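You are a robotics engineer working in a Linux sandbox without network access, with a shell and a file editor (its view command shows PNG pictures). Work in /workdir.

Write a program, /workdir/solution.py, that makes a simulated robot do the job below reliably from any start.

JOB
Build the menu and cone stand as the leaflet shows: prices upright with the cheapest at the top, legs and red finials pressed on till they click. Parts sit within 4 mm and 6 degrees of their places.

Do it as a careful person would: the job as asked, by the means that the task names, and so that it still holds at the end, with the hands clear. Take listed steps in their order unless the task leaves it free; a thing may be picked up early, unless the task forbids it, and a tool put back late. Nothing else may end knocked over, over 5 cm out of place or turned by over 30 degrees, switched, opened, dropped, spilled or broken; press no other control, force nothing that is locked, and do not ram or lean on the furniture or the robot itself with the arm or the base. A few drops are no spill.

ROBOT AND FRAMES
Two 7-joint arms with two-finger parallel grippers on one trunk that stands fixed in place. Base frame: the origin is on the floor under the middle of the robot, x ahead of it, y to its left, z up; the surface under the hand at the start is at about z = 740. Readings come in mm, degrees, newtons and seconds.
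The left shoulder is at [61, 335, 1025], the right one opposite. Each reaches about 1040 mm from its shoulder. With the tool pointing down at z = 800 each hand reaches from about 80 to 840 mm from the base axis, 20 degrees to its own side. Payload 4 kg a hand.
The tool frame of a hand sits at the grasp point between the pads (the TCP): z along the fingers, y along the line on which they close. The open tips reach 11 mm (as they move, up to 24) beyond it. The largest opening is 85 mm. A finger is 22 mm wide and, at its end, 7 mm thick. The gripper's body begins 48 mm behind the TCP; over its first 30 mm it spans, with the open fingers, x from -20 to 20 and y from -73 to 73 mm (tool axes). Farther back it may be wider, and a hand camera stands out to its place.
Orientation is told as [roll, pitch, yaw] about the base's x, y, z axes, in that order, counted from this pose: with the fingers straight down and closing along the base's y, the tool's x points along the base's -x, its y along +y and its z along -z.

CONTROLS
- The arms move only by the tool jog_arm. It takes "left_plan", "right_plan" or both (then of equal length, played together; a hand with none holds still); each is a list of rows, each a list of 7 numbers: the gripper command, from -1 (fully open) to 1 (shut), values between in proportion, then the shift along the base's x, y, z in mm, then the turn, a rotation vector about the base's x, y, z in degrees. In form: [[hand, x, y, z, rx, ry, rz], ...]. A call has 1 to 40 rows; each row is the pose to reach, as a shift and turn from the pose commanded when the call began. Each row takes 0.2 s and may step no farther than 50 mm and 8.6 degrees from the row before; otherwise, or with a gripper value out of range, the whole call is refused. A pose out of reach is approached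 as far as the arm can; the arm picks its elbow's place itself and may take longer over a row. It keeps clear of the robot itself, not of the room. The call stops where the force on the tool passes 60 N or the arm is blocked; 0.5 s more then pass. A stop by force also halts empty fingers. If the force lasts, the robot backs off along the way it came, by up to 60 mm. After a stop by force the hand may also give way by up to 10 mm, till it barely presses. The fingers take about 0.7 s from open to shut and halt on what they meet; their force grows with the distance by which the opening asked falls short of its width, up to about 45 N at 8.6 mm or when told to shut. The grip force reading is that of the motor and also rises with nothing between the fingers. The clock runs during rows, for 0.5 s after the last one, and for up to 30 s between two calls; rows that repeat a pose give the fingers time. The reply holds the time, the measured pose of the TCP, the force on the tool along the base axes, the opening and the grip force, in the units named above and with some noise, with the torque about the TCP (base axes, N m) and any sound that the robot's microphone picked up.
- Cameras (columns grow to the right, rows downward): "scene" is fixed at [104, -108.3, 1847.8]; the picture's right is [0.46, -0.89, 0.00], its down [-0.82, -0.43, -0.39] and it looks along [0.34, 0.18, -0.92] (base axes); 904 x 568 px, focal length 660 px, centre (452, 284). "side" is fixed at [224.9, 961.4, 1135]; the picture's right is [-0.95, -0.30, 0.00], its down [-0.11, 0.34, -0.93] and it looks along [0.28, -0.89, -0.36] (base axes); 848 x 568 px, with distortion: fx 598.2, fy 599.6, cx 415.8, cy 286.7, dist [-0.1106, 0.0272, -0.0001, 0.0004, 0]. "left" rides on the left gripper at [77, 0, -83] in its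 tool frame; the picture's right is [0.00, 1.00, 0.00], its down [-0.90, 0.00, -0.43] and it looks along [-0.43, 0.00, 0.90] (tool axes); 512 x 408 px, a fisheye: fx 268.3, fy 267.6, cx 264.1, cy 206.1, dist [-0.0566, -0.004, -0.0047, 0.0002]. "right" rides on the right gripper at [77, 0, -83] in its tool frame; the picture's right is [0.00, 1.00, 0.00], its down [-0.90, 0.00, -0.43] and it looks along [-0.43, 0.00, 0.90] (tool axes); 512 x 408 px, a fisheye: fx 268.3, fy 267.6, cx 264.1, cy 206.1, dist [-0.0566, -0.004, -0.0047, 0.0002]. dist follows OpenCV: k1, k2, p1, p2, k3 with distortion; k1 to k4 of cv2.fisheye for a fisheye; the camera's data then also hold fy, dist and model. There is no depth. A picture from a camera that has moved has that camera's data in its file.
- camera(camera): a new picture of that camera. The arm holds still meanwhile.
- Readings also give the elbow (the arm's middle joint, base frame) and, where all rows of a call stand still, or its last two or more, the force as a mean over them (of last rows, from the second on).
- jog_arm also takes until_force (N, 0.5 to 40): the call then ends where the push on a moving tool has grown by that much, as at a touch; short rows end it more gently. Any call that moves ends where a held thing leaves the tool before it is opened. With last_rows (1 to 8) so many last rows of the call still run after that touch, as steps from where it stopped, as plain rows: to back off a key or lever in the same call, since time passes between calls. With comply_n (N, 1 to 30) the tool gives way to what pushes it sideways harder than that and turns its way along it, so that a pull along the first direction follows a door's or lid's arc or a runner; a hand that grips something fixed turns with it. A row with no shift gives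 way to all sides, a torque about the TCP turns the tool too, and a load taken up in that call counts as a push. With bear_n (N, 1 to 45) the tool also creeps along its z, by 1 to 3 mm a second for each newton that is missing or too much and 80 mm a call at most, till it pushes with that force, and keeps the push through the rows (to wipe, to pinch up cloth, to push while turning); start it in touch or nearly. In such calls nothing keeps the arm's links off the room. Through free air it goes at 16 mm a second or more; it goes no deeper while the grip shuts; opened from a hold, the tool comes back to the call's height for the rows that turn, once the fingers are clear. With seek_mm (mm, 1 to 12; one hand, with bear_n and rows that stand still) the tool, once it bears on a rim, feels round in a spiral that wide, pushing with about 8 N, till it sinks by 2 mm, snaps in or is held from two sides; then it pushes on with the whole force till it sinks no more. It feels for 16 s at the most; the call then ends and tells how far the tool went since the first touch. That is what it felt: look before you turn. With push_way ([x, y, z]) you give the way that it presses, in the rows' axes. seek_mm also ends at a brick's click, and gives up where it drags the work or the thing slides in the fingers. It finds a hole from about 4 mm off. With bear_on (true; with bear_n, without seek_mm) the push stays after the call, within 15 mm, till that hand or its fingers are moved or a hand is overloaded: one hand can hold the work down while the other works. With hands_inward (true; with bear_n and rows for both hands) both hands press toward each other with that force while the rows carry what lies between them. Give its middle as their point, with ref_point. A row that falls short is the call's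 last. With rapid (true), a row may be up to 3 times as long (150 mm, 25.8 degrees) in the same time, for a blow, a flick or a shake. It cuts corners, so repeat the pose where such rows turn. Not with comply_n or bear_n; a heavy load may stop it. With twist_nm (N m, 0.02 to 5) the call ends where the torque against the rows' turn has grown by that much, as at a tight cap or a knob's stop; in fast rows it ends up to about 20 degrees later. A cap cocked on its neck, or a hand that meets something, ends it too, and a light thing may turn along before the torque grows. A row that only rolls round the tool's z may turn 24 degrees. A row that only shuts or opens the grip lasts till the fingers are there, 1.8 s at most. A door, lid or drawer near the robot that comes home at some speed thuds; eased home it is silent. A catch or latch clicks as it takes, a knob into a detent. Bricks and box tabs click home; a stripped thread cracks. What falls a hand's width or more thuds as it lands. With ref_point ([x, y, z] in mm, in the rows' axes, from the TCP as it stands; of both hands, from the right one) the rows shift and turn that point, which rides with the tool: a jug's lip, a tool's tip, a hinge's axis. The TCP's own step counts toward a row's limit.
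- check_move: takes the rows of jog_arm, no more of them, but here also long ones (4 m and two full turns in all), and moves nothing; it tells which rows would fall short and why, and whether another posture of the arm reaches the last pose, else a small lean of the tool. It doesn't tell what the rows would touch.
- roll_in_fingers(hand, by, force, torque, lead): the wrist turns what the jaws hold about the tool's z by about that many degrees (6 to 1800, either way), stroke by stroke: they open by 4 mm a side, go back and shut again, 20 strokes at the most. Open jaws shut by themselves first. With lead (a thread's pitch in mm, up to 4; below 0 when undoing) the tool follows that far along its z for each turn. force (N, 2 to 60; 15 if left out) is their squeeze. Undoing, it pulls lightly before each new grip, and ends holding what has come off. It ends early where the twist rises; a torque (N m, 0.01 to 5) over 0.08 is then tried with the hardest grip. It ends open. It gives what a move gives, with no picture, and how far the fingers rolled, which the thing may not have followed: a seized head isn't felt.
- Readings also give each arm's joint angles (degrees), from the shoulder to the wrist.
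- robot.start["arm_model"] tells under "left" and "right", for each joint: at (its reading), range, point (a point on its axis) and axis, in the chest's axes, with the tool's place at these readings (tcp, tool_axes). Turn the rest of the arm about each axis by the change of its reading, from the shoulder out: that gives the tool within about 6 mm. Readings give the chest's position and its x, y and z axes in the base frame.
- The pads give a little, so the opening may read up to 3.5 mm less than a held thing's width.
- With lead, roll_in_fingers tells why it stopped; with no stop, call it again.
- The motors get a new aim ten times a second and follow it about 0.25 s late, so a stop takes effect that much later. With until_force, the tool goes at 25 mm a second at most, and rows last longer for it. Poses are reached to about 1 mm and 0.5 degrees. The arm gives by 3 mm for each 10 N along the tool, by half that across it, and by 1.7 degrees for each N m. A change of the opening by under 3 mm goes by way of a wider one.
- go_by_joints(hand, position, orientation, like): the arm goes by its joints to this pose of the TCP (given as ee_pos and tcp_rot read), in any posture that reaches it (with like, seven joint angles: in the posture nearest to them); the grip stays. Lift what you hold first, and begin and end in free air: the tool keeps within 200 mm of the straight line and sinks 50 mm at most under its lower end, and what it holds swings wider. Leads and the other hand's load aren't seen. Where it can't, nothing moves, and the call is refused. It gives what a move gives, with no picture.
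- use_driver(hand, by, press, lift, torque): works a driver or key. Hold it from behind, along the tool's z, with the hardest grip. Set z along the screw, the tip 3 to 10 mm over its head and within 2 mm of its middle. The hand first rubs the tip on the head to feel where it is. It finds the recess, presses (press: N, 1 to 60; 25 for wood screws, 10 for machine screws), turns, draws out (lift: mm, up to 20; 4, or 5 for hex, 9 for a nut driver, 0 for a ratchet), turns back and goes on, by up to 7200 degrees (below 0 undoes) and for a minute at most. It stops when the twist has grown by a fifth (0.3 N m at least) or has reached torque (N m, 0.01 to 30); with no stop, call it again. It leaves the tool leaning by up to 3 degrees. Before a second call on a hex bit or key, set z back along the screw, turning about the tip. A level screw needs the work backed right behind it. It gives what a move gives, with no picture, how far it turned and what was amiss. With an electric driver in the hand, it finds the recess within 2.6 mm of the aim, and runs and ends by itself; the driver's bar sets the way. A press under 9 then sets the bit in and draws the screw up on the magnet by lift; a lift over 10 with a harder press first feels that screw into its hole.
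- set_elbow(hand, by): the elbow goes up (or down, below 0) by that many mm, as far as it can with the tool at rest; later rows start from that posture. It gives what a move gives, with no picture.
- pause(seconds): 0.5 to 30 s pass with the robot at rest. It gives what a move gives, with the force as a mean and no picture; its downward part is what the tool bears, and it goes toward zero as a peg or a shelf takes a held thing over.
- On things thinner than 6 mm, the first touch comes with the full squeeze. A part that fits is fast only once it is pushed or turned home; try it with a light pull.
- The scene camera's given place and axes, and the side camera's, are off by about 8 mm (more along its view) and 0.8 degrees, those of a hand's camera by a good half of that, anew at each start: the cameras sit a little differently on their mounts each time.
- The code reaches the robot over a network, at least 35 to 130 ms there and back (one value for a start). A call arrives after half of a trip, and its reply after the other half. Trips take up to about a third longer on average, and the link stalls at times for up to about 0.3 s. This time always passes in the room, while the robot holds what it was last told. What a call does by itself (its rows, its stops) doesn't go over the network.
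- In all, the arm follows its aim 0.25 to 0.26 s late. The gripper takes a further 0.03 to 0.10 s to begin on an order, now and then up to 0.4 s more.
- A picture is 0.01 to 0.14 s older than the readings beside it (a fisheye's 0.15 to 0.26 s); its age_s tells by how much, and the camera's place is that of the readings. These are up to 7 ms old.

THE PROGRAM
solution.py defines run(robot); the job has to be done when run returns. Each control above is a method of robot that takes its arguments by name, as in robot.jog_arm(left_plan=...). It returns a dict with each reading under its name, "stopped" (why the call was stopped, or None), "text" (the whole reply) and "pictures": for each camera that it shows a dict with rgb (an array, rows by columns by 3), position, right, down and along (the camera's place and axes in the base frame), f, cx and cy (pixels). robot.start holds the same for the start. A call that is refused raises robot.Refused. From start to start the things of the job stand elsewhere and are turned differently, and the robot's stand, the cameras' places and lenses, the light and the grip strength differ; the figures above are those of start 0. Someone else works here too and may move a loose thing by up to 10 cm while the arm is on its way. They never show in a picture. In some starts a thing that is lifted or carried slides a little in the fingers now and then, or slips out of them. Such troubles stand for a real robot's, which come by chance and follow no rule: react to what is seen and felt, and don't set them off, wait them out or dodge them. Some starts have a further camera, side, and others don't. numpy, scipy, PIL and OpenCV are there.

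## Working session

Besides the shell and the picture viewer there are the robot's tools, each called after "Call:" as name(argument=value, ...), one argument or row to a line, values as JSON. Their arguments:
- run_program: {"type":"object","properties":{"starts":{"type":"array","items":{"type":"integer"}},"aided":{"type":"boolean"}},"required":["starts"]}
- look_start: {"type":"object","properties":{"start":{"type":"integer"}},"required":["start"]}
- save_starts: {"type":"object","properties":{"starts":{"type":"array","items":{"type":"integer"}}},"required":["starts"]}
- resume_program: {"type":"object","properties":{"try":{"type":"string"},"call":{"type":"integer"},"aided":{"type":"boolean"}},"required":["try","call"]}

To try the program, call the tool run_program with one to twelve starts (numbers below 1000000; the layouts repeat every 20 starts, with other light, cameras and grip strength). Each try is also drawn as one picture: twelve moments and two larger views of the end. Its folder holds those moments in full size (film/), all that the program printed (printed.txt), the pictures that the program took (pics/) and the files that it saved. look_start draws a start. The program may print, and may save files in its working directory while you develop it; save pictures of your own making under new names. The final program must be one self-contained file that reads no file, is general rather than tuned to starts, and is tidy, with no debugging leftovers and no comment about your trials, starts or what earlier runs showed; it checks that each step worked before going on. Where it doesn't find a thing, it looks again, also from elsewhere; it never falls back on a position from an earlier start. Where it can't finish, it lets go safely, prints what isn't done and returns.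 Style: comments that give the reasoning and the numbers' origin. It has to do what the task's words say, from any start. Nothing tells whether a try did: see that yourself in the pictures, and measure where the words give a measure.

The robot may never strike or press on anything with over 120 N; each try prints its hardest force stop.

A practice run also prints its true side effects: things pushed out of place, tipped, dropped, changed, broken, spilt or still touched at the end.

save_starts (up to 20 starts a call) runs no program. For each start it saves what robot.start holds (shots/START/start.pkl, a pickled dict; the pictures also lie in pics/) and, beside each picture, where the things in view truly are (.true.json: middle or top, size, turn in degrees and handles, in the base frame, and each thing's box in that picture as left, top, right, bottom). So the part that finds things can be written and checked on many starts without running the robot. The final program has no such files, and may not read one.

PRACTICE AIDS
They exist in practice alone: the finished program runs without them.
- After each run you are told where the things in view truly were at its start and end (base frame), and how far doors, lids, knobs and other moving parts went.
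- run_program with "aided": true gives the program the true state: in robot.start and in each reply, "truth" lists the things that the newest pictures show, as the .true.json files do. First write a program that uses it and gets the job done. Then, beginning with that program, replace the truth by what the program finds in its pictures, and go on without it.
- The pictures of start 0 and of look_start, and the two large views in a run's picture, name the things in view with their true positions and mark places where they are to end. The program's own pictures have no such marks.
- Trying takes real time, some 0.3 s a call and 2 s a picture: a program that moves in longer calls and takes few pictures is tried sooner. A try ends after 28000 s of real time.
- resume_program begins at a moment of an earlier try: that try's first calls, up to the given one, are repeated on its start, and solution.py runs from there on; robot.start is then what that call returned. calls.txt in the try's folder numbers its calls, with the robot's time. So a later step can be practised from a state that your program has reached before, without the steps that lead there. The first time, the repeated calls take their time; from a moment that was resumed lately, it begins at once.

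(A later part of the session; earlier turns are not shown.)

Call:
run_program(
  starts=[152,153,154,155,156,157,158,159,160,161,162,163],
)

```text
start 152: the program ran to its end; ended at 998 s after 631 calls; force stops 0; side effects: none; picture: runs/019_start152/film.png
truly, at the start (base frame, mm): menu stand foot middle [477.0, -84.0, 763.0], turned -91.0 degrees; grooved post middle [478.0, -363.0, 755.0], turned 90.0 degrees; grooved post middle [400.0, -353.0, 755.0], turned 94.0 degrees; white price slat middle [371.0, 283.0, 751.0], turned 112.0 degrees; yellow price slat middle [577.0, 352.0, 751.0], turned -83.0 degrees; orange price slat middle [285.0, 260.0, 751.0], turned -90.0 degrees; purple price slat middle [592.0, 56.0, 751.0], turned -87.0 degrees; brown price slat middle [242.0, 305.0, 751.0], turned 80.0 degrees; pink price slat middle [465.0, 388.0, 751.0], turned 77.0 degrees; top rail middle [435.0, 158.0, 768.0], turned 0.0 degrees; steel drip trough middle [315.0, -392.0, 748.0], turned -98.0 degrees; cone rail middle [719.0, -390.0, 747.0], turned 173.0 degrees; card cone middle [298.0, 25.0, 755.0], turned -90.0 degrees; card cone middle [298.0, -67.0, 755.0], turned -90.0 degrees; card cone middle [298.0, -159.0, 755.0], turned -90.0 degrees; red finial middle [209.0, -391.0, 752.0], turned -114.0 degrees
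truly, at the end (base frame, mm): menu stand foot middle [477.0, -84.0, 763.0], turned -91.0 degrees; grooved post middle [532.0, 20.0, 864.0], turned -91.0 degrees; grooved post middle [527.0, -190.0, 864.0], turned 89.0 degrees; white price slat middle [530.0, -85.0, 937.0], turned -91.0 degrees; yellow price slat middle [530.0, -85.0, 915.0], turned 89.0 degrees; orange price slat middle [529.0, -84.0, 893.0], turned -91.0 degrees; purple price slat middle [529.0, -86.0, 871.0], turned -91.0 degrees; brown price slat middle [530.0, -84.0, 849.0], turned 89.0 degrees; pink price slat middle [530.0, -86.0, 827.0], turned -92.0 degrees; top rail middle [530.0, -85.0, 978.0], turned 89.0 degrees; steel drip trough middle [436.0, -82.0, 778.0], turned -91.0 degrees; cone rail middle [435.0, -83.0, 832.0], turned -91.0 degrees; card cone middle [437.0, -14.0, 831.0], turned -173.0 degrees; card cone middle [434.0, -152.0, 832.0], turned 14.0 degrees; card cone middle [436.0, -83.0, 832.0], turned -142.0 degrees; red finial middle [532.0, 20.0, 979.0], turned -107.0 degrees
The stand is built.

start 153: the program ran to its end; ended at 1080 s after 660 calls; force stops 0; side effects: none; picture: runs/019_start153/film.png
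truly, at the start (base frame, mm): menu stand foot middle [634.0, -170.0, 763.0], turned -92.0 degrees; grooved post middle [638.0, -475.0, 755.0], turned 96.0 degrees; grooved post middle [551.0, -499.0, 755.0], turned 89.0 degrees; white price slat middle [525.0, 156.0, 751.0], turned -92.0 degrees; yellow price slat middle [726.0, 222.0, 751.0], turned -97.0 degrees; orange price slat middle [480.0, 294.0, 751.0], turned -85.0 degrees; purple price slat middle [575.0, 298.0, 751.0], turned 93.0 degrees; brown price slat middle [413.0, 257.0, 751.0], turned -93.0 degrees; pink price slat middle [640.0, 181.0, 751.0], turned 71.0 degrees; top rail middle [559.0, 18.0, 768.0], turned 0.0 degrees; steel drip trough middle [487.0, -475.0, 748.0], turned -90.0 degrees; cone rail middle [864.0, -399.0, 747.0], turned -138.0 degrees; card cone middle [448.0, -75.0, 755.0], turned -90.0 degrees; card cone middle [448.0, -167.0, 755.0], turned -90.0 degrees; card cone middle [448.0, -259.0, 755.0], turned -90.0 degrees; red finial middle [396.0, -450.0, 752.0], turned -83.0 degrees
truly, at the end (base frame, mm): menu stand foot middle [633.0, -170.0, 763.0], turned -92.0 degrees; grooved post middle [682.0, -277.0, 864.0], turned 88.0 degrees; grooved post middle [688.0, -67.0, 864.0], turned -92.0 degrees; white price slat middle [686.0, -172.0, 937.0], turned -91.0 degrees; yellow price slat middle [686.0, -172.0, 915.0], turned -92.0 degrees; orange price slat middle [685.0, -170.0, 893.0], turned -92.0 degrees; purple price slat middle [686.0, -170.0, 871.0], turned 88.0 degrees; brown price slat middle [685.0, -171.0, 849.0], turned -92.0 degrees; pink price slat middle [685.0, -172.0, 827.0], turned 88.0 degrees; top rail middle [685.0, -171.0, 978.0], turned -91.0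 degrees; steel drip trough middle [591.0, -168.0, 778.0], turned 89.0 degrees; cone rail middle [591.0, -169.0, 832.0], turned -92.0 degrees; card cone middle [590.0, -168.0, 832.0], turned -17.0 degrees; card cone middle [592.0, -100.0, 832.0], turned -166.0 degrees; card cone middle [589.0, -238.0, 832.0], turned -17.0 degrees; red finial middle [682.0, -277.0, 979.0], turned 113.0 degrees
Setback: the top rail is not where it was.
The stand is built.

start 154: the program ran to its end; ended at 994 s after 629 calls; force stops 0; side effects: none; picture: runs/019_start154/film.png
truly, at the start (base frame, mm): menu stand foot middle [538.0, 0.0, 763.0], turned -99.0 degrees; grooved post middle [582.0, -305.0, 755.0], turned 83.0 degrees; grooved post middle [461.0, -299.0, 755.0], turned 89.0 degrees; white price slat middle [441.0, 410.0, 751.0], turned -93.0 degrees; yellow price slat middle [630.0, 381.0, 751.0], turned -111.0 degrees; orange price slat middle [313.0, 363.0, 751.0], turned -96.0 degrees; purple price slat middle [479.0, 360.0, 751.0], turned -89.0 degrees; brown price slat middle [397.0, 374.0, 751.0], turned -92.0 degrees; pink price slat middle [546.0, 396.0, 751.0], turned -84.0 degrees; top rail middle [527.0, 228.0, 768.0], turned 2.0 degrees; steel drip trough middle [379.0, -334.0, 748.0], turned -97.0 degrees; cone rail middle [723.0, -295.0, 747.0], turned -102.0 degrees; card cone middle [348.0, 125.0, 755.0], turned -90.0 degrees; card cone middle [348.0, 33.0, 755.0], turned -90.0 degrees; card cone middle [349.0, -59.0, 755.0], turned -90.0 degrees; red finial middle [277.0, -323.0, 752.0], turned -34.0 degrees
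truly, at the end (base frame, mm): menu stand foot middle [538.0, 0.0, 763.0], turned -99.0 degrees; grooved post middle [606.0, 96.0, 864.0], turned -99.0 degrees; grooved post middle [572.0, -111.0, 864.0], turned 81.0 degrees; white price slat middle [589.0, -8.0, 937.0], turned 81.0 degrees; yellow price slat middle [589.0, -9.0, 915.0], turned 81.0 degrees; orange price slat middle [589.0, -9.0, 893.0], turned -99.0 degrees; purple price slat middle [589.0, -8.0, 871.0], turned 81.0 degrees; brown price slat middle [589.0, -9.0, 849.0], turned -99.0 degrees; pink price slat middle [589.0, -8.0, 827.0], turned 81.0 degrees; top rail middle [589.0, -7.0, 978.0], turned 81.0 degrees; steel drip trough middle [496.0, 6.0, 778.0], turned 81.0 degrees; cone rail middle [496.0, 7.0, 832.0], turned -99.0 degrees; card cone middle [495.0, 7.0, 832.0], turned -69.0 degrees; card cone middle [485.0, -60.0, 831.0], turned 6.0 degrees; card cone middle [506.0, 74.0, 831.0], turned 175.0 degrees; red finial middle [606.0, 96.0, 979.0], turned -5.0 degrees
The stand is built.

start 155: the program ran to its end; ended at 1026 s after 620 calls; force stops 0; side effects: none; picture: runs/019_start155/film.png
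truly, at the start (base frame, mm): menu stand foot middle [503.0, -190.0, 763.0], turned -88.0 degrees; grooved post middle [508.0, -522.0, 755.0], turned 84.0 degrees; grooved post middle [412.0, -507.0, 755.0], turned 93.0 degrees; white price slat middle [379.0, 200.0, 751.0], turned -100.0 degrees; yellow price slat middle [547.0, 273.0, 751.0], turned 74.0 degrees; orange price slat middle [268.0, 154.0, 751.0], turned -86.0 degrees; purple price slat middle [438.0, 159.0, 751.0], turned -88.0 degrees; brown price slat middle [318.0, 158.0, 751.0], turned -91.0 degrees; pink price slat middle [471.0, 203.0, 751.0], turned -89.0 degrees; top rail middle [381.0, 13.0, 768.0], turned 1.0 degrees; steel drip trough middle [327.0, -426.0, 748.0], turned 86.0 degrees; cone rail middle [714.0, -459.0, 747.0], turned 76.0 degrees; card cone middle [299.0, -75.0, 755.0], turned -90.0 degrees; card cone middle [299.0, -167.0, 755.0], turned -90.0 degrees; card cone middle [299.0, -259.0, 755.0], turned -90.0 degrees; red finial middle [328.0, -549.0, 752.0], turned -178.0 degrees
truly, at the end (base frame, mm): menu stand foot middle [503.0, -190.0, 763.0], turned -88.0 degrees; grooved post middle [552.0, -83.0, 864.0], turned -88.0 degrees; grooved post middle [559.0, -293.0, 864.0], turned 92.0 degrees; white price slat middle [556.0, -189.0, 937.0], turned 92.0 degrees; yellow price slat middle [556.0, -189.0, 915.0], turned 92.0 degrees; orange price slat middle [555.0, -188.0, 893.0], turned -88.0 degrees; purple price slat middle [555.0, -188.0, 871.0], turned -88.0 degrees; brown price slat middle [555.0, -187.0, 849.0], turned -88.0 degrees; pink price slat middle [556.0, -188.0, 827.0], turned -88.0 degrees; top rail middle [556.0, -187.0, 978.0], turned -88.0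 degrees; steel drip trough middle [461.0, -192.0, 778.0], turned 92.0 degrees; cone rail middle [461.0, -192.0, 832.0], turned -88.0 degrees; card cone middle [464.0, -261.0, 832.0], turned 17.0 degrees; card cone middle [459.0, -123.0, 832.0], turned -149.0 degrees; card cone middle [460.0, -191.0, 832.0], turned -162.0 degrees; red finial middle [552.0, -83.0, 979.0], turned -174.0 degrees
The stand is built.

start 156: the program ran to its end; ended at 1160 s after 698 calls; force stops 0; side effects: none; picture: runs/019_start156/film.png
truly, at the start (base frame, mm): menu stand foot middle [672.0, -118.0, 763.0], turned -83.0 degrees; grooved post middle [750.0, -446.0, 755.0], turned 92.0 degrees; grooved post middle [645.0, -460.0, 755.0], turned 113.0 degrees; white price slat middle [573.0, 197.0, 751.0], turned -91.0 degrees; yellow price slat middle [760.0, 321.0, 751.0], turned -105.0 degrees; orange price slat middle [470.0, 258.0, 751.0], turned -106.0 degrees; purple price slat middle [629.0, 186.0, 751.0], turned 103.0 degrees; brown price slat middle [533.0, 233.0, 751.0], turned -88.0 degrees; pink price slat middle [677.0, 210.0, 751.0], turned -90.0 degrees; top rail middle [650.0, 60.0, 768.0], turned 0.0 degrees; steel drip trough middle [509.0, -403.0, 748.0], turned -91.0 degrees; cone rail middle [836.0, -406.0, 747.0], turned -93.0 degrees; card cone middle [498.0, -25.0, 755.0], turned -90.0 degrees; card cone middle [499.0, -117.0, 755.0], turned -90.0 degrees; card cone middle [499.0, -209.0, 755.0], turned -90.0 degrees; red finial middle [439.0, -528.0, 752.0], turned -130.0 degrees
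truly, at the end (base frame, mm): menu stand foot middle [673.0, -118.0, 763.0], turned -83.0 degrees; grooved post middle [738.0, -215.0, 864.0], turned 97.0 degrees; grooved post middle [711.0, -7.0, 864.0], turned -83.0 degrees; white price slat middle [725.0, -111.0, 937.0], turned -83.0 degrees; yellow price slat middle [725.0, -112.0, 915.0], turned 97.0 degrees; orange price slat middle [725.0, -112.0, 893.0], turned -83.0 degrees; purple price slat middle [724.0, -111.0, 871.0], turned 98.0 degrees; brown price slat middle [725.0, -111.0, 849.0], turned -83.0 degrees; pink price slat middle [725.0, -110.0, 827.0], turned -83.0 degrees; top rail middle [723.0, -111.0, 978.0], turned -82.0 degrees; steel drip trough middle [630.0, -123.0, 778.0], turned 98.0 degrees; cone rail middle [631.0, -123.0, 832.0], turned -83.0 degrees; card cone middle [640.0, -192.0, 832.0], turned -35.0 degrees; card cone middle [621.0, -55.0, 832.0], turned -125.0 degrees; card cone middle [631.0, -124.0, 831.0], turned -53.0 degrees; red finial middle [738.0, -215.0, 979.0], turned 33.0 degrees
Setback: the brown slat has slipped out of the fingers.
The stand is built.

start 157: the program ran to its end; ended at 1129 s after 680 calls; force stops 0; side effects: none; picture: runs/019_start157/film.png
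truly, at the start (base frame, mm): menu stand foot middle [512.0, -23.0, 763.0], turned -91.0 degrees; grooved post middle [508.0, -331.0, 755.0], turned 81.0 degrees; grooved post middle [396.0, -315.0, 755.0], turned 90.0 degrees; white price slat middle [364.0, 345.0, 751.0], turned -97.0 degrees; yellow price slat middle [557.0, 323.0, 751.0], turned 72.0 degrees; orange price slat middle [263.0, 297.0, 751.0], turned 93.0 degrees; purple price slat middle [434.0, 360.0, 751.0], turned -95.0 degrees; brown price slat middle [305.0, 402.0, 751.0], turned -91.0 degrees; pink price slat middle [489.0, 337.0, 751.0], turned -88.0 degrees; top rail middle [436.0, 166.0, 768.0], turned -7.0 degrees; steel drip trough middle [328.0, -245.0, 748.0], turned -83.0 degrees; cone rail middle [703.0, -291.0, 747.0], turned 19.0 degrees; card cone middle [298.0, 75.0, 755.0], turned -90.0 degrees; card cone middle [298.0, -17.0, 755.0], turned -90.0 degrees; card cone middle [298.0, -109.0, 755.0], turned -90.0 degrees; red finial middle [245.0, -329.0, 752.0], turned -142.0 degrees
truly, at the end (base frame, mm): menu stand foot middle [512.0, -23.0, 763.0], turned -91.0 degrees; grooved post middle [563.0, -129.0, 864.0], turned 89.0 degrees; grooved post middle [566.0, 81.0, 864.0], turned -91.0 degrees; white price slat middle [565.0, -24.0, 937.0], turned -91.0 degrees; yellow price slat middle [565.0, -25.0, 915.0], turned 89.0 degrees; orange price slat middle [564.0, -24.0, 893.0], turned 89.0 degrees; purple price slat middle [565.0, -25.0, 871.0], turned 89.0 degrees; brown price slat middle [564.0, -24.0, 849.0], turned -91.0 degrees; pink price slat middle [565.0, -22.0, 827.0], turned 89.0 degrees; top rail middle [564.0, -23.0, 978.0], turned 89.0 degrees; steel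 drip trough middle [471.0, -23.0, 778.0], turned -91.0 degrees; cone rail middle [470.0, -23.0, 832.0], turned 89.0 degrees; card cone middle [470.0, -23.0, 831.0], turned -121.0 degrees; card cone middle [470.0, -92.0, 832.0], turned 14.0 degrees; card cone middle [471.0, 46.0, 831.0], turned 165.0 degrees; red finial middle [566.0, 81.0, 979.0], turned -151.0 degrees
Setback: the post is not where it was.
The stand is built.

start 158: the program ran to its end; ended at 1060 s after 629 calls; force stops 0; side effects: none; picture: runs/019_start158/film.png
truly, at the start (base frame, mm): menu stand foot middle [575.0, -118.0, 763.0], turned -85.0 degrees; grooved post middle [642.0, -409.0, 755.0], turned 108.0 degrees; grooved post middle [543.0, -439.0, 755.0], turned 90.0 degrees; white price slat middle [495.0, 245.0, 751.0], turned -92.0 degrees; yellow price slat middle [650.0, 232.0, 751.0], turned -77.0 degrees; orange price slat middle [349.0, 229.0, 751.0], turned -104.0 degrees; purple price slat middle [537.0, 230.0, 751.0], turned -95.0 degrees; brown price slat middle [430.0, 237.0, 751.0], turned -86.0 degrees; pink price slat middle [584.0, 242.0, 751.0], turned -91.0 degrees; top rail middle [509.0, 66.0, 768.0], turned -3.0 degrees; steel drip trough middle [432.0, -386.0, 748.0], turned 88.0 degrees; cone rail middle [794.0, -263.0, 747.0], turned 96.0 degrees; card cone middle [398.0, -25.0, 755.0], turned -90.0 degrees; card cone middle [398.0, -117.0, 755.0], turned -90.0 degrees; card cone middle [398.0, -209.0, 755.0], turned -90.0 degrees; red finial middle [451.0, -523.0, 752.0], turned 180.0 degrees
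truly, at the end (base frame, mm): menu stand foot middle [575.0, -118.0, 763.0], turned -85.0 degrees; grooved post middle [635.0, -219.0, 864.0], turned 94.0 degrees; grooved post middle [618.0, -9.0, 864.0], turned -85.0 degrees; white price slat middle [626.0, -115.0, 937.0], turned -85.0 degrees; yellow price slat middle [627.0, -115.0, 915.0], turned -85.0 degrees; orange price slat middle [626.0, -113.0, 893.0], turned -85.0 degrees; purple price slat middle [627.0, -114.0, 871.0], turned -86.0 degrees; brown price slat middle [627.0, -115.0, 849.0], turned -86.0 degrees; pink price slat middle [627.0, -115.0, 827.0], turned -85.0 degrees; top rail middle [626.0, -113.0, 978.0], turned 95.0 degrees; steel drip trough middle [533.0, -123.0, 778.0], turned -85.0 degrees; cone rail middle [533.0, -122.0, 832.0], turned -85.0 degrees; card cone middle [532.0, -122.0, 832.0], turned -10.0 degrees; card cone middle [527.0, -54.0, 831.0], turned -154.0 degrees; card cone middle [539.0, -190.0, 831.0], turned 2.0 degrees; red finial middle [635.0, -219.0, 979.0], turned 22.0 degrees
The stand is built.

start 159: the program ran to its end; ended at 1095 s after 693 calls; force stops 0; side effects: none; picture: runs/019_start159/film.png
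truly, at the start (base frame, mm): menu stand foot middle [686.0, -174.0, 763.0], turned -167.0 degrees; grooved post middle [642.0, -454.0, 755.0], turned 94.0 degrees; grooved post middle [531.0, -419.0, 755.0], turned 80.0 degrees; white price slat middle [462.0, 226.0, 751.0], turned -81.0 degrees; yellow price slat middle [673.0, 222.0, 751.0], turned -103.0 degrees; orange price slat middle [341.0, 236.0, 751.0], turned 81.0 degrees; purple price slat middle [524.0, 212.0, 751.0], turned -89.0 degrees; brown price slat middle [402.0, 191.0, 751.0], turned 82.0 degrees; pink price slat middle [579.0, 253.0, 751.0], turned -88.0 degrees; top rail middle [567.0, 70.0, 768.0], turned 3.0 degrees; steel drip trough middle [442.0, -381.0, 748.0], turned -89.0 degrees; cone rail middle [809.0, -424.0, 747.0], turned 29.0 degrees; card cone middle [398.0, -25.0, 755.0], turned -90.0 degrees; card cone middle [399.0, -117.0, 755.0], turned -90.0 degrees; card cone middle [399.0, -209.0, 755.0], turned -90.0 degrees; red finial middle [453.0, -519.0, 752.0], turned 47.0 degrees
truly, at the end (base frame, mm): menu stand foot middle [685.0, -173.0, 763.0], turned -167.0 degrees; grooved post middle [800.0, -200.0, 864.0], turned -167.0 degrees; grooved post middle [595.0, -247.0, 864.0], turned 13.0 degrees; white price slat middle [698.0, -224.0, 937.0], turned -167.0 degrees; yellow price slat middle [698.0, -223.0, 915.0], turned -167.0 degrees; orange price slat middle [698.0, -224.0, 893.0], turned 13.0 degrees; purple price slat middle [698.0, -224.0, 871.0], turned -167.0 degrees; brown price slat middle [698.0, -223.0, 849.0], turned 13.0 degrees; pink price slat middle [698.0, -224.0, 827.0], turned -167.0 degrees; top rail middle [697.0, -224.0, 978.0], turned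 13.0 degrees; steel drip trough middle [677.0, -132.0, 778.0], turned 13.0 degrees; cone rail middle [676.0, -132.0, 832.0], turned 13.0 degrees; card cone middle [675.0, -132.0, 832.0], turned -92.0 degrees; card cone middle [609.0, -148.0, 831.0], turned -92.0 degrees; card cone middle [743.0, -116.0, 831.0], turned -77.0 degrees; red finial middle [595.0, -247.0, 979.0], turned -161.0 degrees
Setback: the purple slat is not where it was.
The stand is built.

start 160: the program ran to its end; ended at 1115 s after 677 calls; force stops 0; side effects: none; picture: runs/019_start160/film.png
truly, at the start (base frame, mm): menu stand foot middle [524.0, 25.0, 763.0], turned -94.0 degrees; grooved post middle [528.0, -279.0, 755.0], turned 82.0 degrees; grooved post middle [452.0, -290.0, 755.0], turned 90.0 degrees; white price slat middle [422.0, 376.0, 751.0], turned -90.0 degrees; yellow price slat middle [613.0, 302.0, 751.0], turned -94.0 degrees; orange price slat middle [317.0, 425.0, 751.0], turned -108.0 degrees; purple price slat middle [472.0, 371.0, 751.0], turned -93.0 degrees; brown price slat middle [380.0, 370.0, 751.0], turned -90.0 degrees; pink price slat middle [533.0, 408.0, 751.0], turned -99.0 degrees; top rail middle [458.0, 233.0, 768.0], turned 0.0 degrees; steel drip trough middle [385.0, -321.0, 748.0], turned 85.0 degrees; cone rail middle [691.0, -209.0, 747.0], turned -105.0 degrees; card cone middle [348.0, 125.0, 755.0], turned -90.0 degrees; card cone middle [348.0, 33.0, 755.0], turned -90.0 degrees; card cone middle [349.0, -59.0, 755.0], turned -90.0 degrees; red finial middle [290.0, -265.0, 752.0], turned -137.0 degrees
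truly, at the end (base frame, mm): menu stand foot middle [524.0, 25.0, 763.0], turned -95.0 degrees; grooved post middle [584.0, 125.0, 864.0], turned -94.0 degrees; grooved post middle [568.0, -84.0, 864.0], turned 85.0 degrees; white price slat middle [576.0, 21.0, 937.0], turned 86.0 degrees; yellow price slat middle [576.0, 20.0, 915.0], turned -94.0 degrees; orange price slat middle [576.0, 20.0, 893.0], turned -95.0 degrees; purple price slat middle [576.0, 21.0, 871.0], turned 86.0 degrees; brown price slat middle [576.0, 20.0, 849.0], turned -95.0 degrees; pink price slat middle [575.0, 20.0, 827.0], turned 86.0 degrees; top rail middle [575.0, 21.0, 978.0], turned 85.0 degrees; steel drip trough middle [482.0, 27.0, 778.0], turned -95.0 degrees; cone rail middle [482.0, 28.0, 832.0], turned -95.0 degrees; card cone middle [477.0, -41.0, 832.0], turned 3.0 degrees; card cone middle [487.0, 96.0, 831.0], turned -169.0 degrees; card cone middle [482.0, 28.0, 831.0], turned -35.0 degrees; red finial middle [584.0, 125.0, 979.0], turned -91.0 degrees
Setback: the post has slipped out of the fingers.
The stand is built.

start 161: the program ran to its end; ended at 1001 s after 626 calls; force stops 0; side effects: none; picture: runs/019_start161/film.png
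truly, at the start (base frame, mm): menu stand foot middle [641.0, -187.0, 763.0], turned -91.0 degrees; grooved post middle [625.0, -480.0, 755.0], turned 90.0 degrees; grooved post middle [547.0, -527.0, 755.0], turned 90.0 degrees; white price slat middle [512.0, 193.0, 751.0], turned -97.0 degrees; yellow price slat middle [697.0, 205.0, 751.0], turned -85.0 degrees; orange price slat middle [436.0, 209.0, 751.0], turned -94.0 degrees; purple price slat middle [577.0, 272.0, 751.0], turned -86.0 degrees; brown price slat middle [370.0, 211.0, 751.0], turned 83.0 degrees; pink price slat middle [640.0, 188.0, 751.0], turned -88.0 degrees; top rail middle [513.0, 10.0, 768.0], turned -5.0 degrees; steel drip trough middle [487.0, -475.0, 748.0], turned -90.0 degrees; cone rail middle [787.0, -498.0, 747.0], turned 155.0 degrees; card cone middle [449.0, -75.0, 755.0], turned -90.0 degrees; card cone middle [449.0, -167.0, 755.0], turned -90.0 degrees; card cone middle [449.0, -259.0, 755.0], turned -90.0 degrees; red finial middle [426.0, -520.0, 752.0], turned -129.0 degrees
truly, at the end (base frame, mm): menu stand foot middle [641.0, -187.0, 763.0], turned -91.0 degrees; grooved post middle [695.0, -83.0, 864.0], turned -90.0 degrees; grooved post middle [692.0, -293.0, 864.0], turned 89.0 degrees; white price slat middle [693.0, -188.0, 937.0], turned -91.0 degrees; yellow price slat middle [693.0, -188.0, 915.0], turned -91.0 degrees; orange price slat middle [694.0, -189.0, 893.0], turned -91.0 degrees; purple price slat middle [694.0, -187.0, 871.0], turned -91.0 degrees; brown price slat middle [694.0, -188.0, 849.0], turned 89.0 degrees; pink price slat middle [693.0, -187.0, 827.0], turned -91.0 degrees; top rail middle [692.0, -187.0, 978.0], turned 89.0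 degrees; steel drip trough middle [599.0, -187.0, 778.0], turned 89.0 degrees; cone rail middle [598.0, -187.0, 832.0], turned -91.0 degrees; card cone middle [598.0, -187.0, 831.0], turned -16.0 degrees; card cone middle [600.0, -118.0, 832.0], turned -166.0 degrees; card cone middle [597.0, -256.0, 832.0], turned -62.0 degrees; red finial middle [692.0, -293.0, 979.0], turned 45.0 degrees
Setback: the purple slat is not where it was.
The stand is built.

start 162: the program ran to its end; ended at 1115 s after 630 calls; force stops 0; side effects: none; picture: runs/019_start162/film.png
truly, at the start (base frame, mm): menu stand foot middle [645.0, -74.0, 763.0], turned 87.0 degrees; grooved post middle [620.0, -403.0, 755.0], turned 92.0 degrees; grooved post middle [559.0, -391.0, 755.0], turned 85.0 degrees; white price slat middle [513.0, 257.0, 751.0], turned -90.0 degrees; yellow price slat middle [672.0, 292.0, 751.0], turned -87.0 degrees; orange price slat middle [439.0, 317.0, 751.0], turned 99.0 degrees; purple price slat middle [553.0, 298.0, 751.0], turned -95.0 degrees; brown price slat middle [483.0, 260.0, 751.0], turned -91.0 degrees; pink price slat middle [621.0, 267.0, 751.0], turned -88.0 degrees; top rail middle [559.0, 115.0, 768.0], turned -4.0 degrees; steel drip trough middle [473.0, -392.0, 748.0], turned -89.0 degrees; cone rail middle [786.0, -435.0, 747.0], turned 154.0 degrees; card cone middle [448.0, 25.0, 755.0], turned -90.0 degrees; card cone middle [449.0, -67.0, 755.0], turned -90.0 degrees; card cone middle [449.0, -159.0, 755.0], turned -90.0 degrees; red finial middle [409.0, -331.0, 752.0], turned 60.0 degrees
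truly, at the end (base frame, mm): menu stand foot middle [645.0, -74.0, 763.0], turned 87.0 degrees; grooved post middle [600.0, 34.0, 864.0], turned -93.0 degrees; grooved post middle [587.0, -175.0, 864.0], turned 87.0 degrees; white price slat middle [594.0, -71.0, 937.0], turned -93.0 degrees; yellow price slat middle [594.0, -70.0, 915.0], turned -94.0 degrees; orange price slat middle [594.0, -71.0, 893.0], turned 86.0 degrees; purple price slat middle [594.0, -72.0, 871.0], turned -94.0 degrees; brown price slat middle [593.0, -72.0, 849.0], turned -93.0 degrees; pink price slat middle [594.0, -71.0, 827.0], turned -94.0 degrees; top rail middle [593.0, -70.0, 978.0], turned 87.0 degrees; steel drip trough middle [688.0, -77.0, 778.0], turned 87.0 degrees; cone rail middle [688.0, -77.0, 832.0], turned -94.0 degrees; card cone middle [688.0, -78.0, 832.0], turned -19.0 degrees; card cone middle [683.0, -146.0, 832.0], turned 12.0 degrees; card cone middle [692.0, -8.0, 831.0], turned -167.0 degrees; red finial middle [587.0, -175.0, 979.0], turned -63.0 degrees
The stand is built.

start 163: the program ran to its end; ended at 1134 s after 658 calls; force stops 0; side effects: none; picture: runs/019_start163/film.png
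truly, at the start (base frame, mm): menu stand foot middle [513.0, -8.0, 763.0], turned -93.0 degrees; grooved post middle [579.0, -370.0, 755.0], turned 108.0 degrees; grooved post middle [469.0, -301.0, 755.0], turned 102.0 degrees; white price slat middle [439.0, 363.0, 751.0], turned -83.0 degrees; yellow price slat middle [601.0, 314.0, 751.0], turned -91.0 degrees; orange price slat middle [297.0, 405.0, 751.0], turned 88.0 degrees; purple price slat middle [491.0, 314.0, 751.0], turned 90.0 degrees; brown price slat middle [336.0, 325.0, 751.0], turned -89.0 degrees; pink price slat middle [559.0, 347.0, 751.0], turned -90.0 degrees; top rail middle [468.0, 168.0, 768.0], turned -2.0 degrees; steel drip trough middle [380.0, -338.0, 748.0], turned -96.0 degrees; cone rail middle [759.0, -177.0, 747.0], turned -95.0 degrees; card cone middle [348.0, 75.0, 755.0], turned -90.0 degrees; card cone middle [348.0, -17.0, 755.0], turned -90.0 degrees; card cone middle [349.0, -109.0, 755.0], turned -90.0 degrees; red finial middle [288.0, -340.0, 752.0], turned -64.0 degrees
truly, at the end (base frame, mm): menu stand foot middle [513.0, -8.0, 763.0], turned -93.0 degrees; grooved post middle [570.0, 94.0, 864.0], turned -92.0 degrees; grooved post middle [560.0, -116.0, 864.0], turned 87.0 degrees; white price slat middle [566.0, -11.0, 937.0], turned 87.0 degrees; yellow price slat middle [566.0, -10.0, 915.0], turned -93.0 degrees; orange price slat middle [565.0, -10.0, 893.0], turned 87.0 degrees; purple price slat middle [565.0, -10.0, 871.0], turned 87.0 degrees; brown price slat middle [565.0, -11.0, 849.0], turned -93.0 degrees; pink price slat middle [565.0, -11.0, 827.0], turned 88.0 degrees; top rail middle [565.0, -10.0, 978.0], turned 88.0 degrees; steel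 drip trough middle [471.0, -7.0, 778.0], turned 87.0 degrees; cone rail middle [471.0, -7.0, 832.0], turned -93.0 degrees; card cone middle [471.0, -8.0, 831.0], turned -147.0 degrees; card cone middle [468.0, -76.0, 832.0], turned -24.0 degrees; card cone middle [474.0, 62.0, 832.0], turned -177.0 degrees; red finial middle [570.0, 94.0, 979.0], turned -47.0 degrees
The stand is built.
```

```bash
cd /workdir; cmp solution.py runs/019_start163/solution.py && echo same; ls runs/019_start152 runs/019_start152/film; ls runs/019_start152/pics | tail -8; cat runs/019_start152/pics/$(ls runs/019_start152/pics | grep json | tail -1) | tr -d ' \n' | cut -c1-500; echo; cat > dev/final_sheet.py <<'E'
import glob,sys,cv2,numpy as np
rows=[]
for s in sys.argv[2:]:
    fs=sorted(glob.glob(f'/workdir/runs/019_start{s}/pics/*.png'),key=lambda f:int(f.split('/')[-1].split('_')[0]))[-4:]
    ims=[cv2.imread(f)[::-1,::-1].copy() for f in fs]
    cv2.putText(ims[0],s,(5,25),0,.9,(0,255,255),2);rows.append(np.hstack(ims))
cv2.imwrite(sys.argv[1],cv2.resize(np.vstack(rows),None,fx=.85,fy=.85,interpolation=cv2.INTER_AREA))
E
python3 dev/final_sheet.py dev/f1.png 152 153 154 155; python3 dev/final_sheet.py dev/f2.png 156 157 158 159; python3 dev/final_sheet.py dev/f3.png 160 161 162 163
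```

```text
same
runs/019_start152:
calls.txt
film
film.png
pics
printed.txt
solution.py

runs/019_start152/film:
00_0s.png
01_40s.png
02_96s.png
03_141s.png
04_181s.png
05_258s.png
06_320s.png
07_442s.png
08_548s.png
09_757s.png
10_891s.png
11_998s.png
667_right.json
667_right.png
671_right.json
671_right.png
675_right.json
675_right.png
679_right.json
679_right.png
{"position":[547.7,-81.3,1045.1],"right":[0.0025,-1.0,0.0031],"down":[-0.7432,0.0001,0.6692],"along":[-0.6691,-0.004,-0.7432],"f":268.3,"cx":264.1,"cy":206.1,"fy":267.6,"dist":[-0.0566,-0.004,-0.0047,0.0002],"model":"fisheye","age_s":0.178}
```

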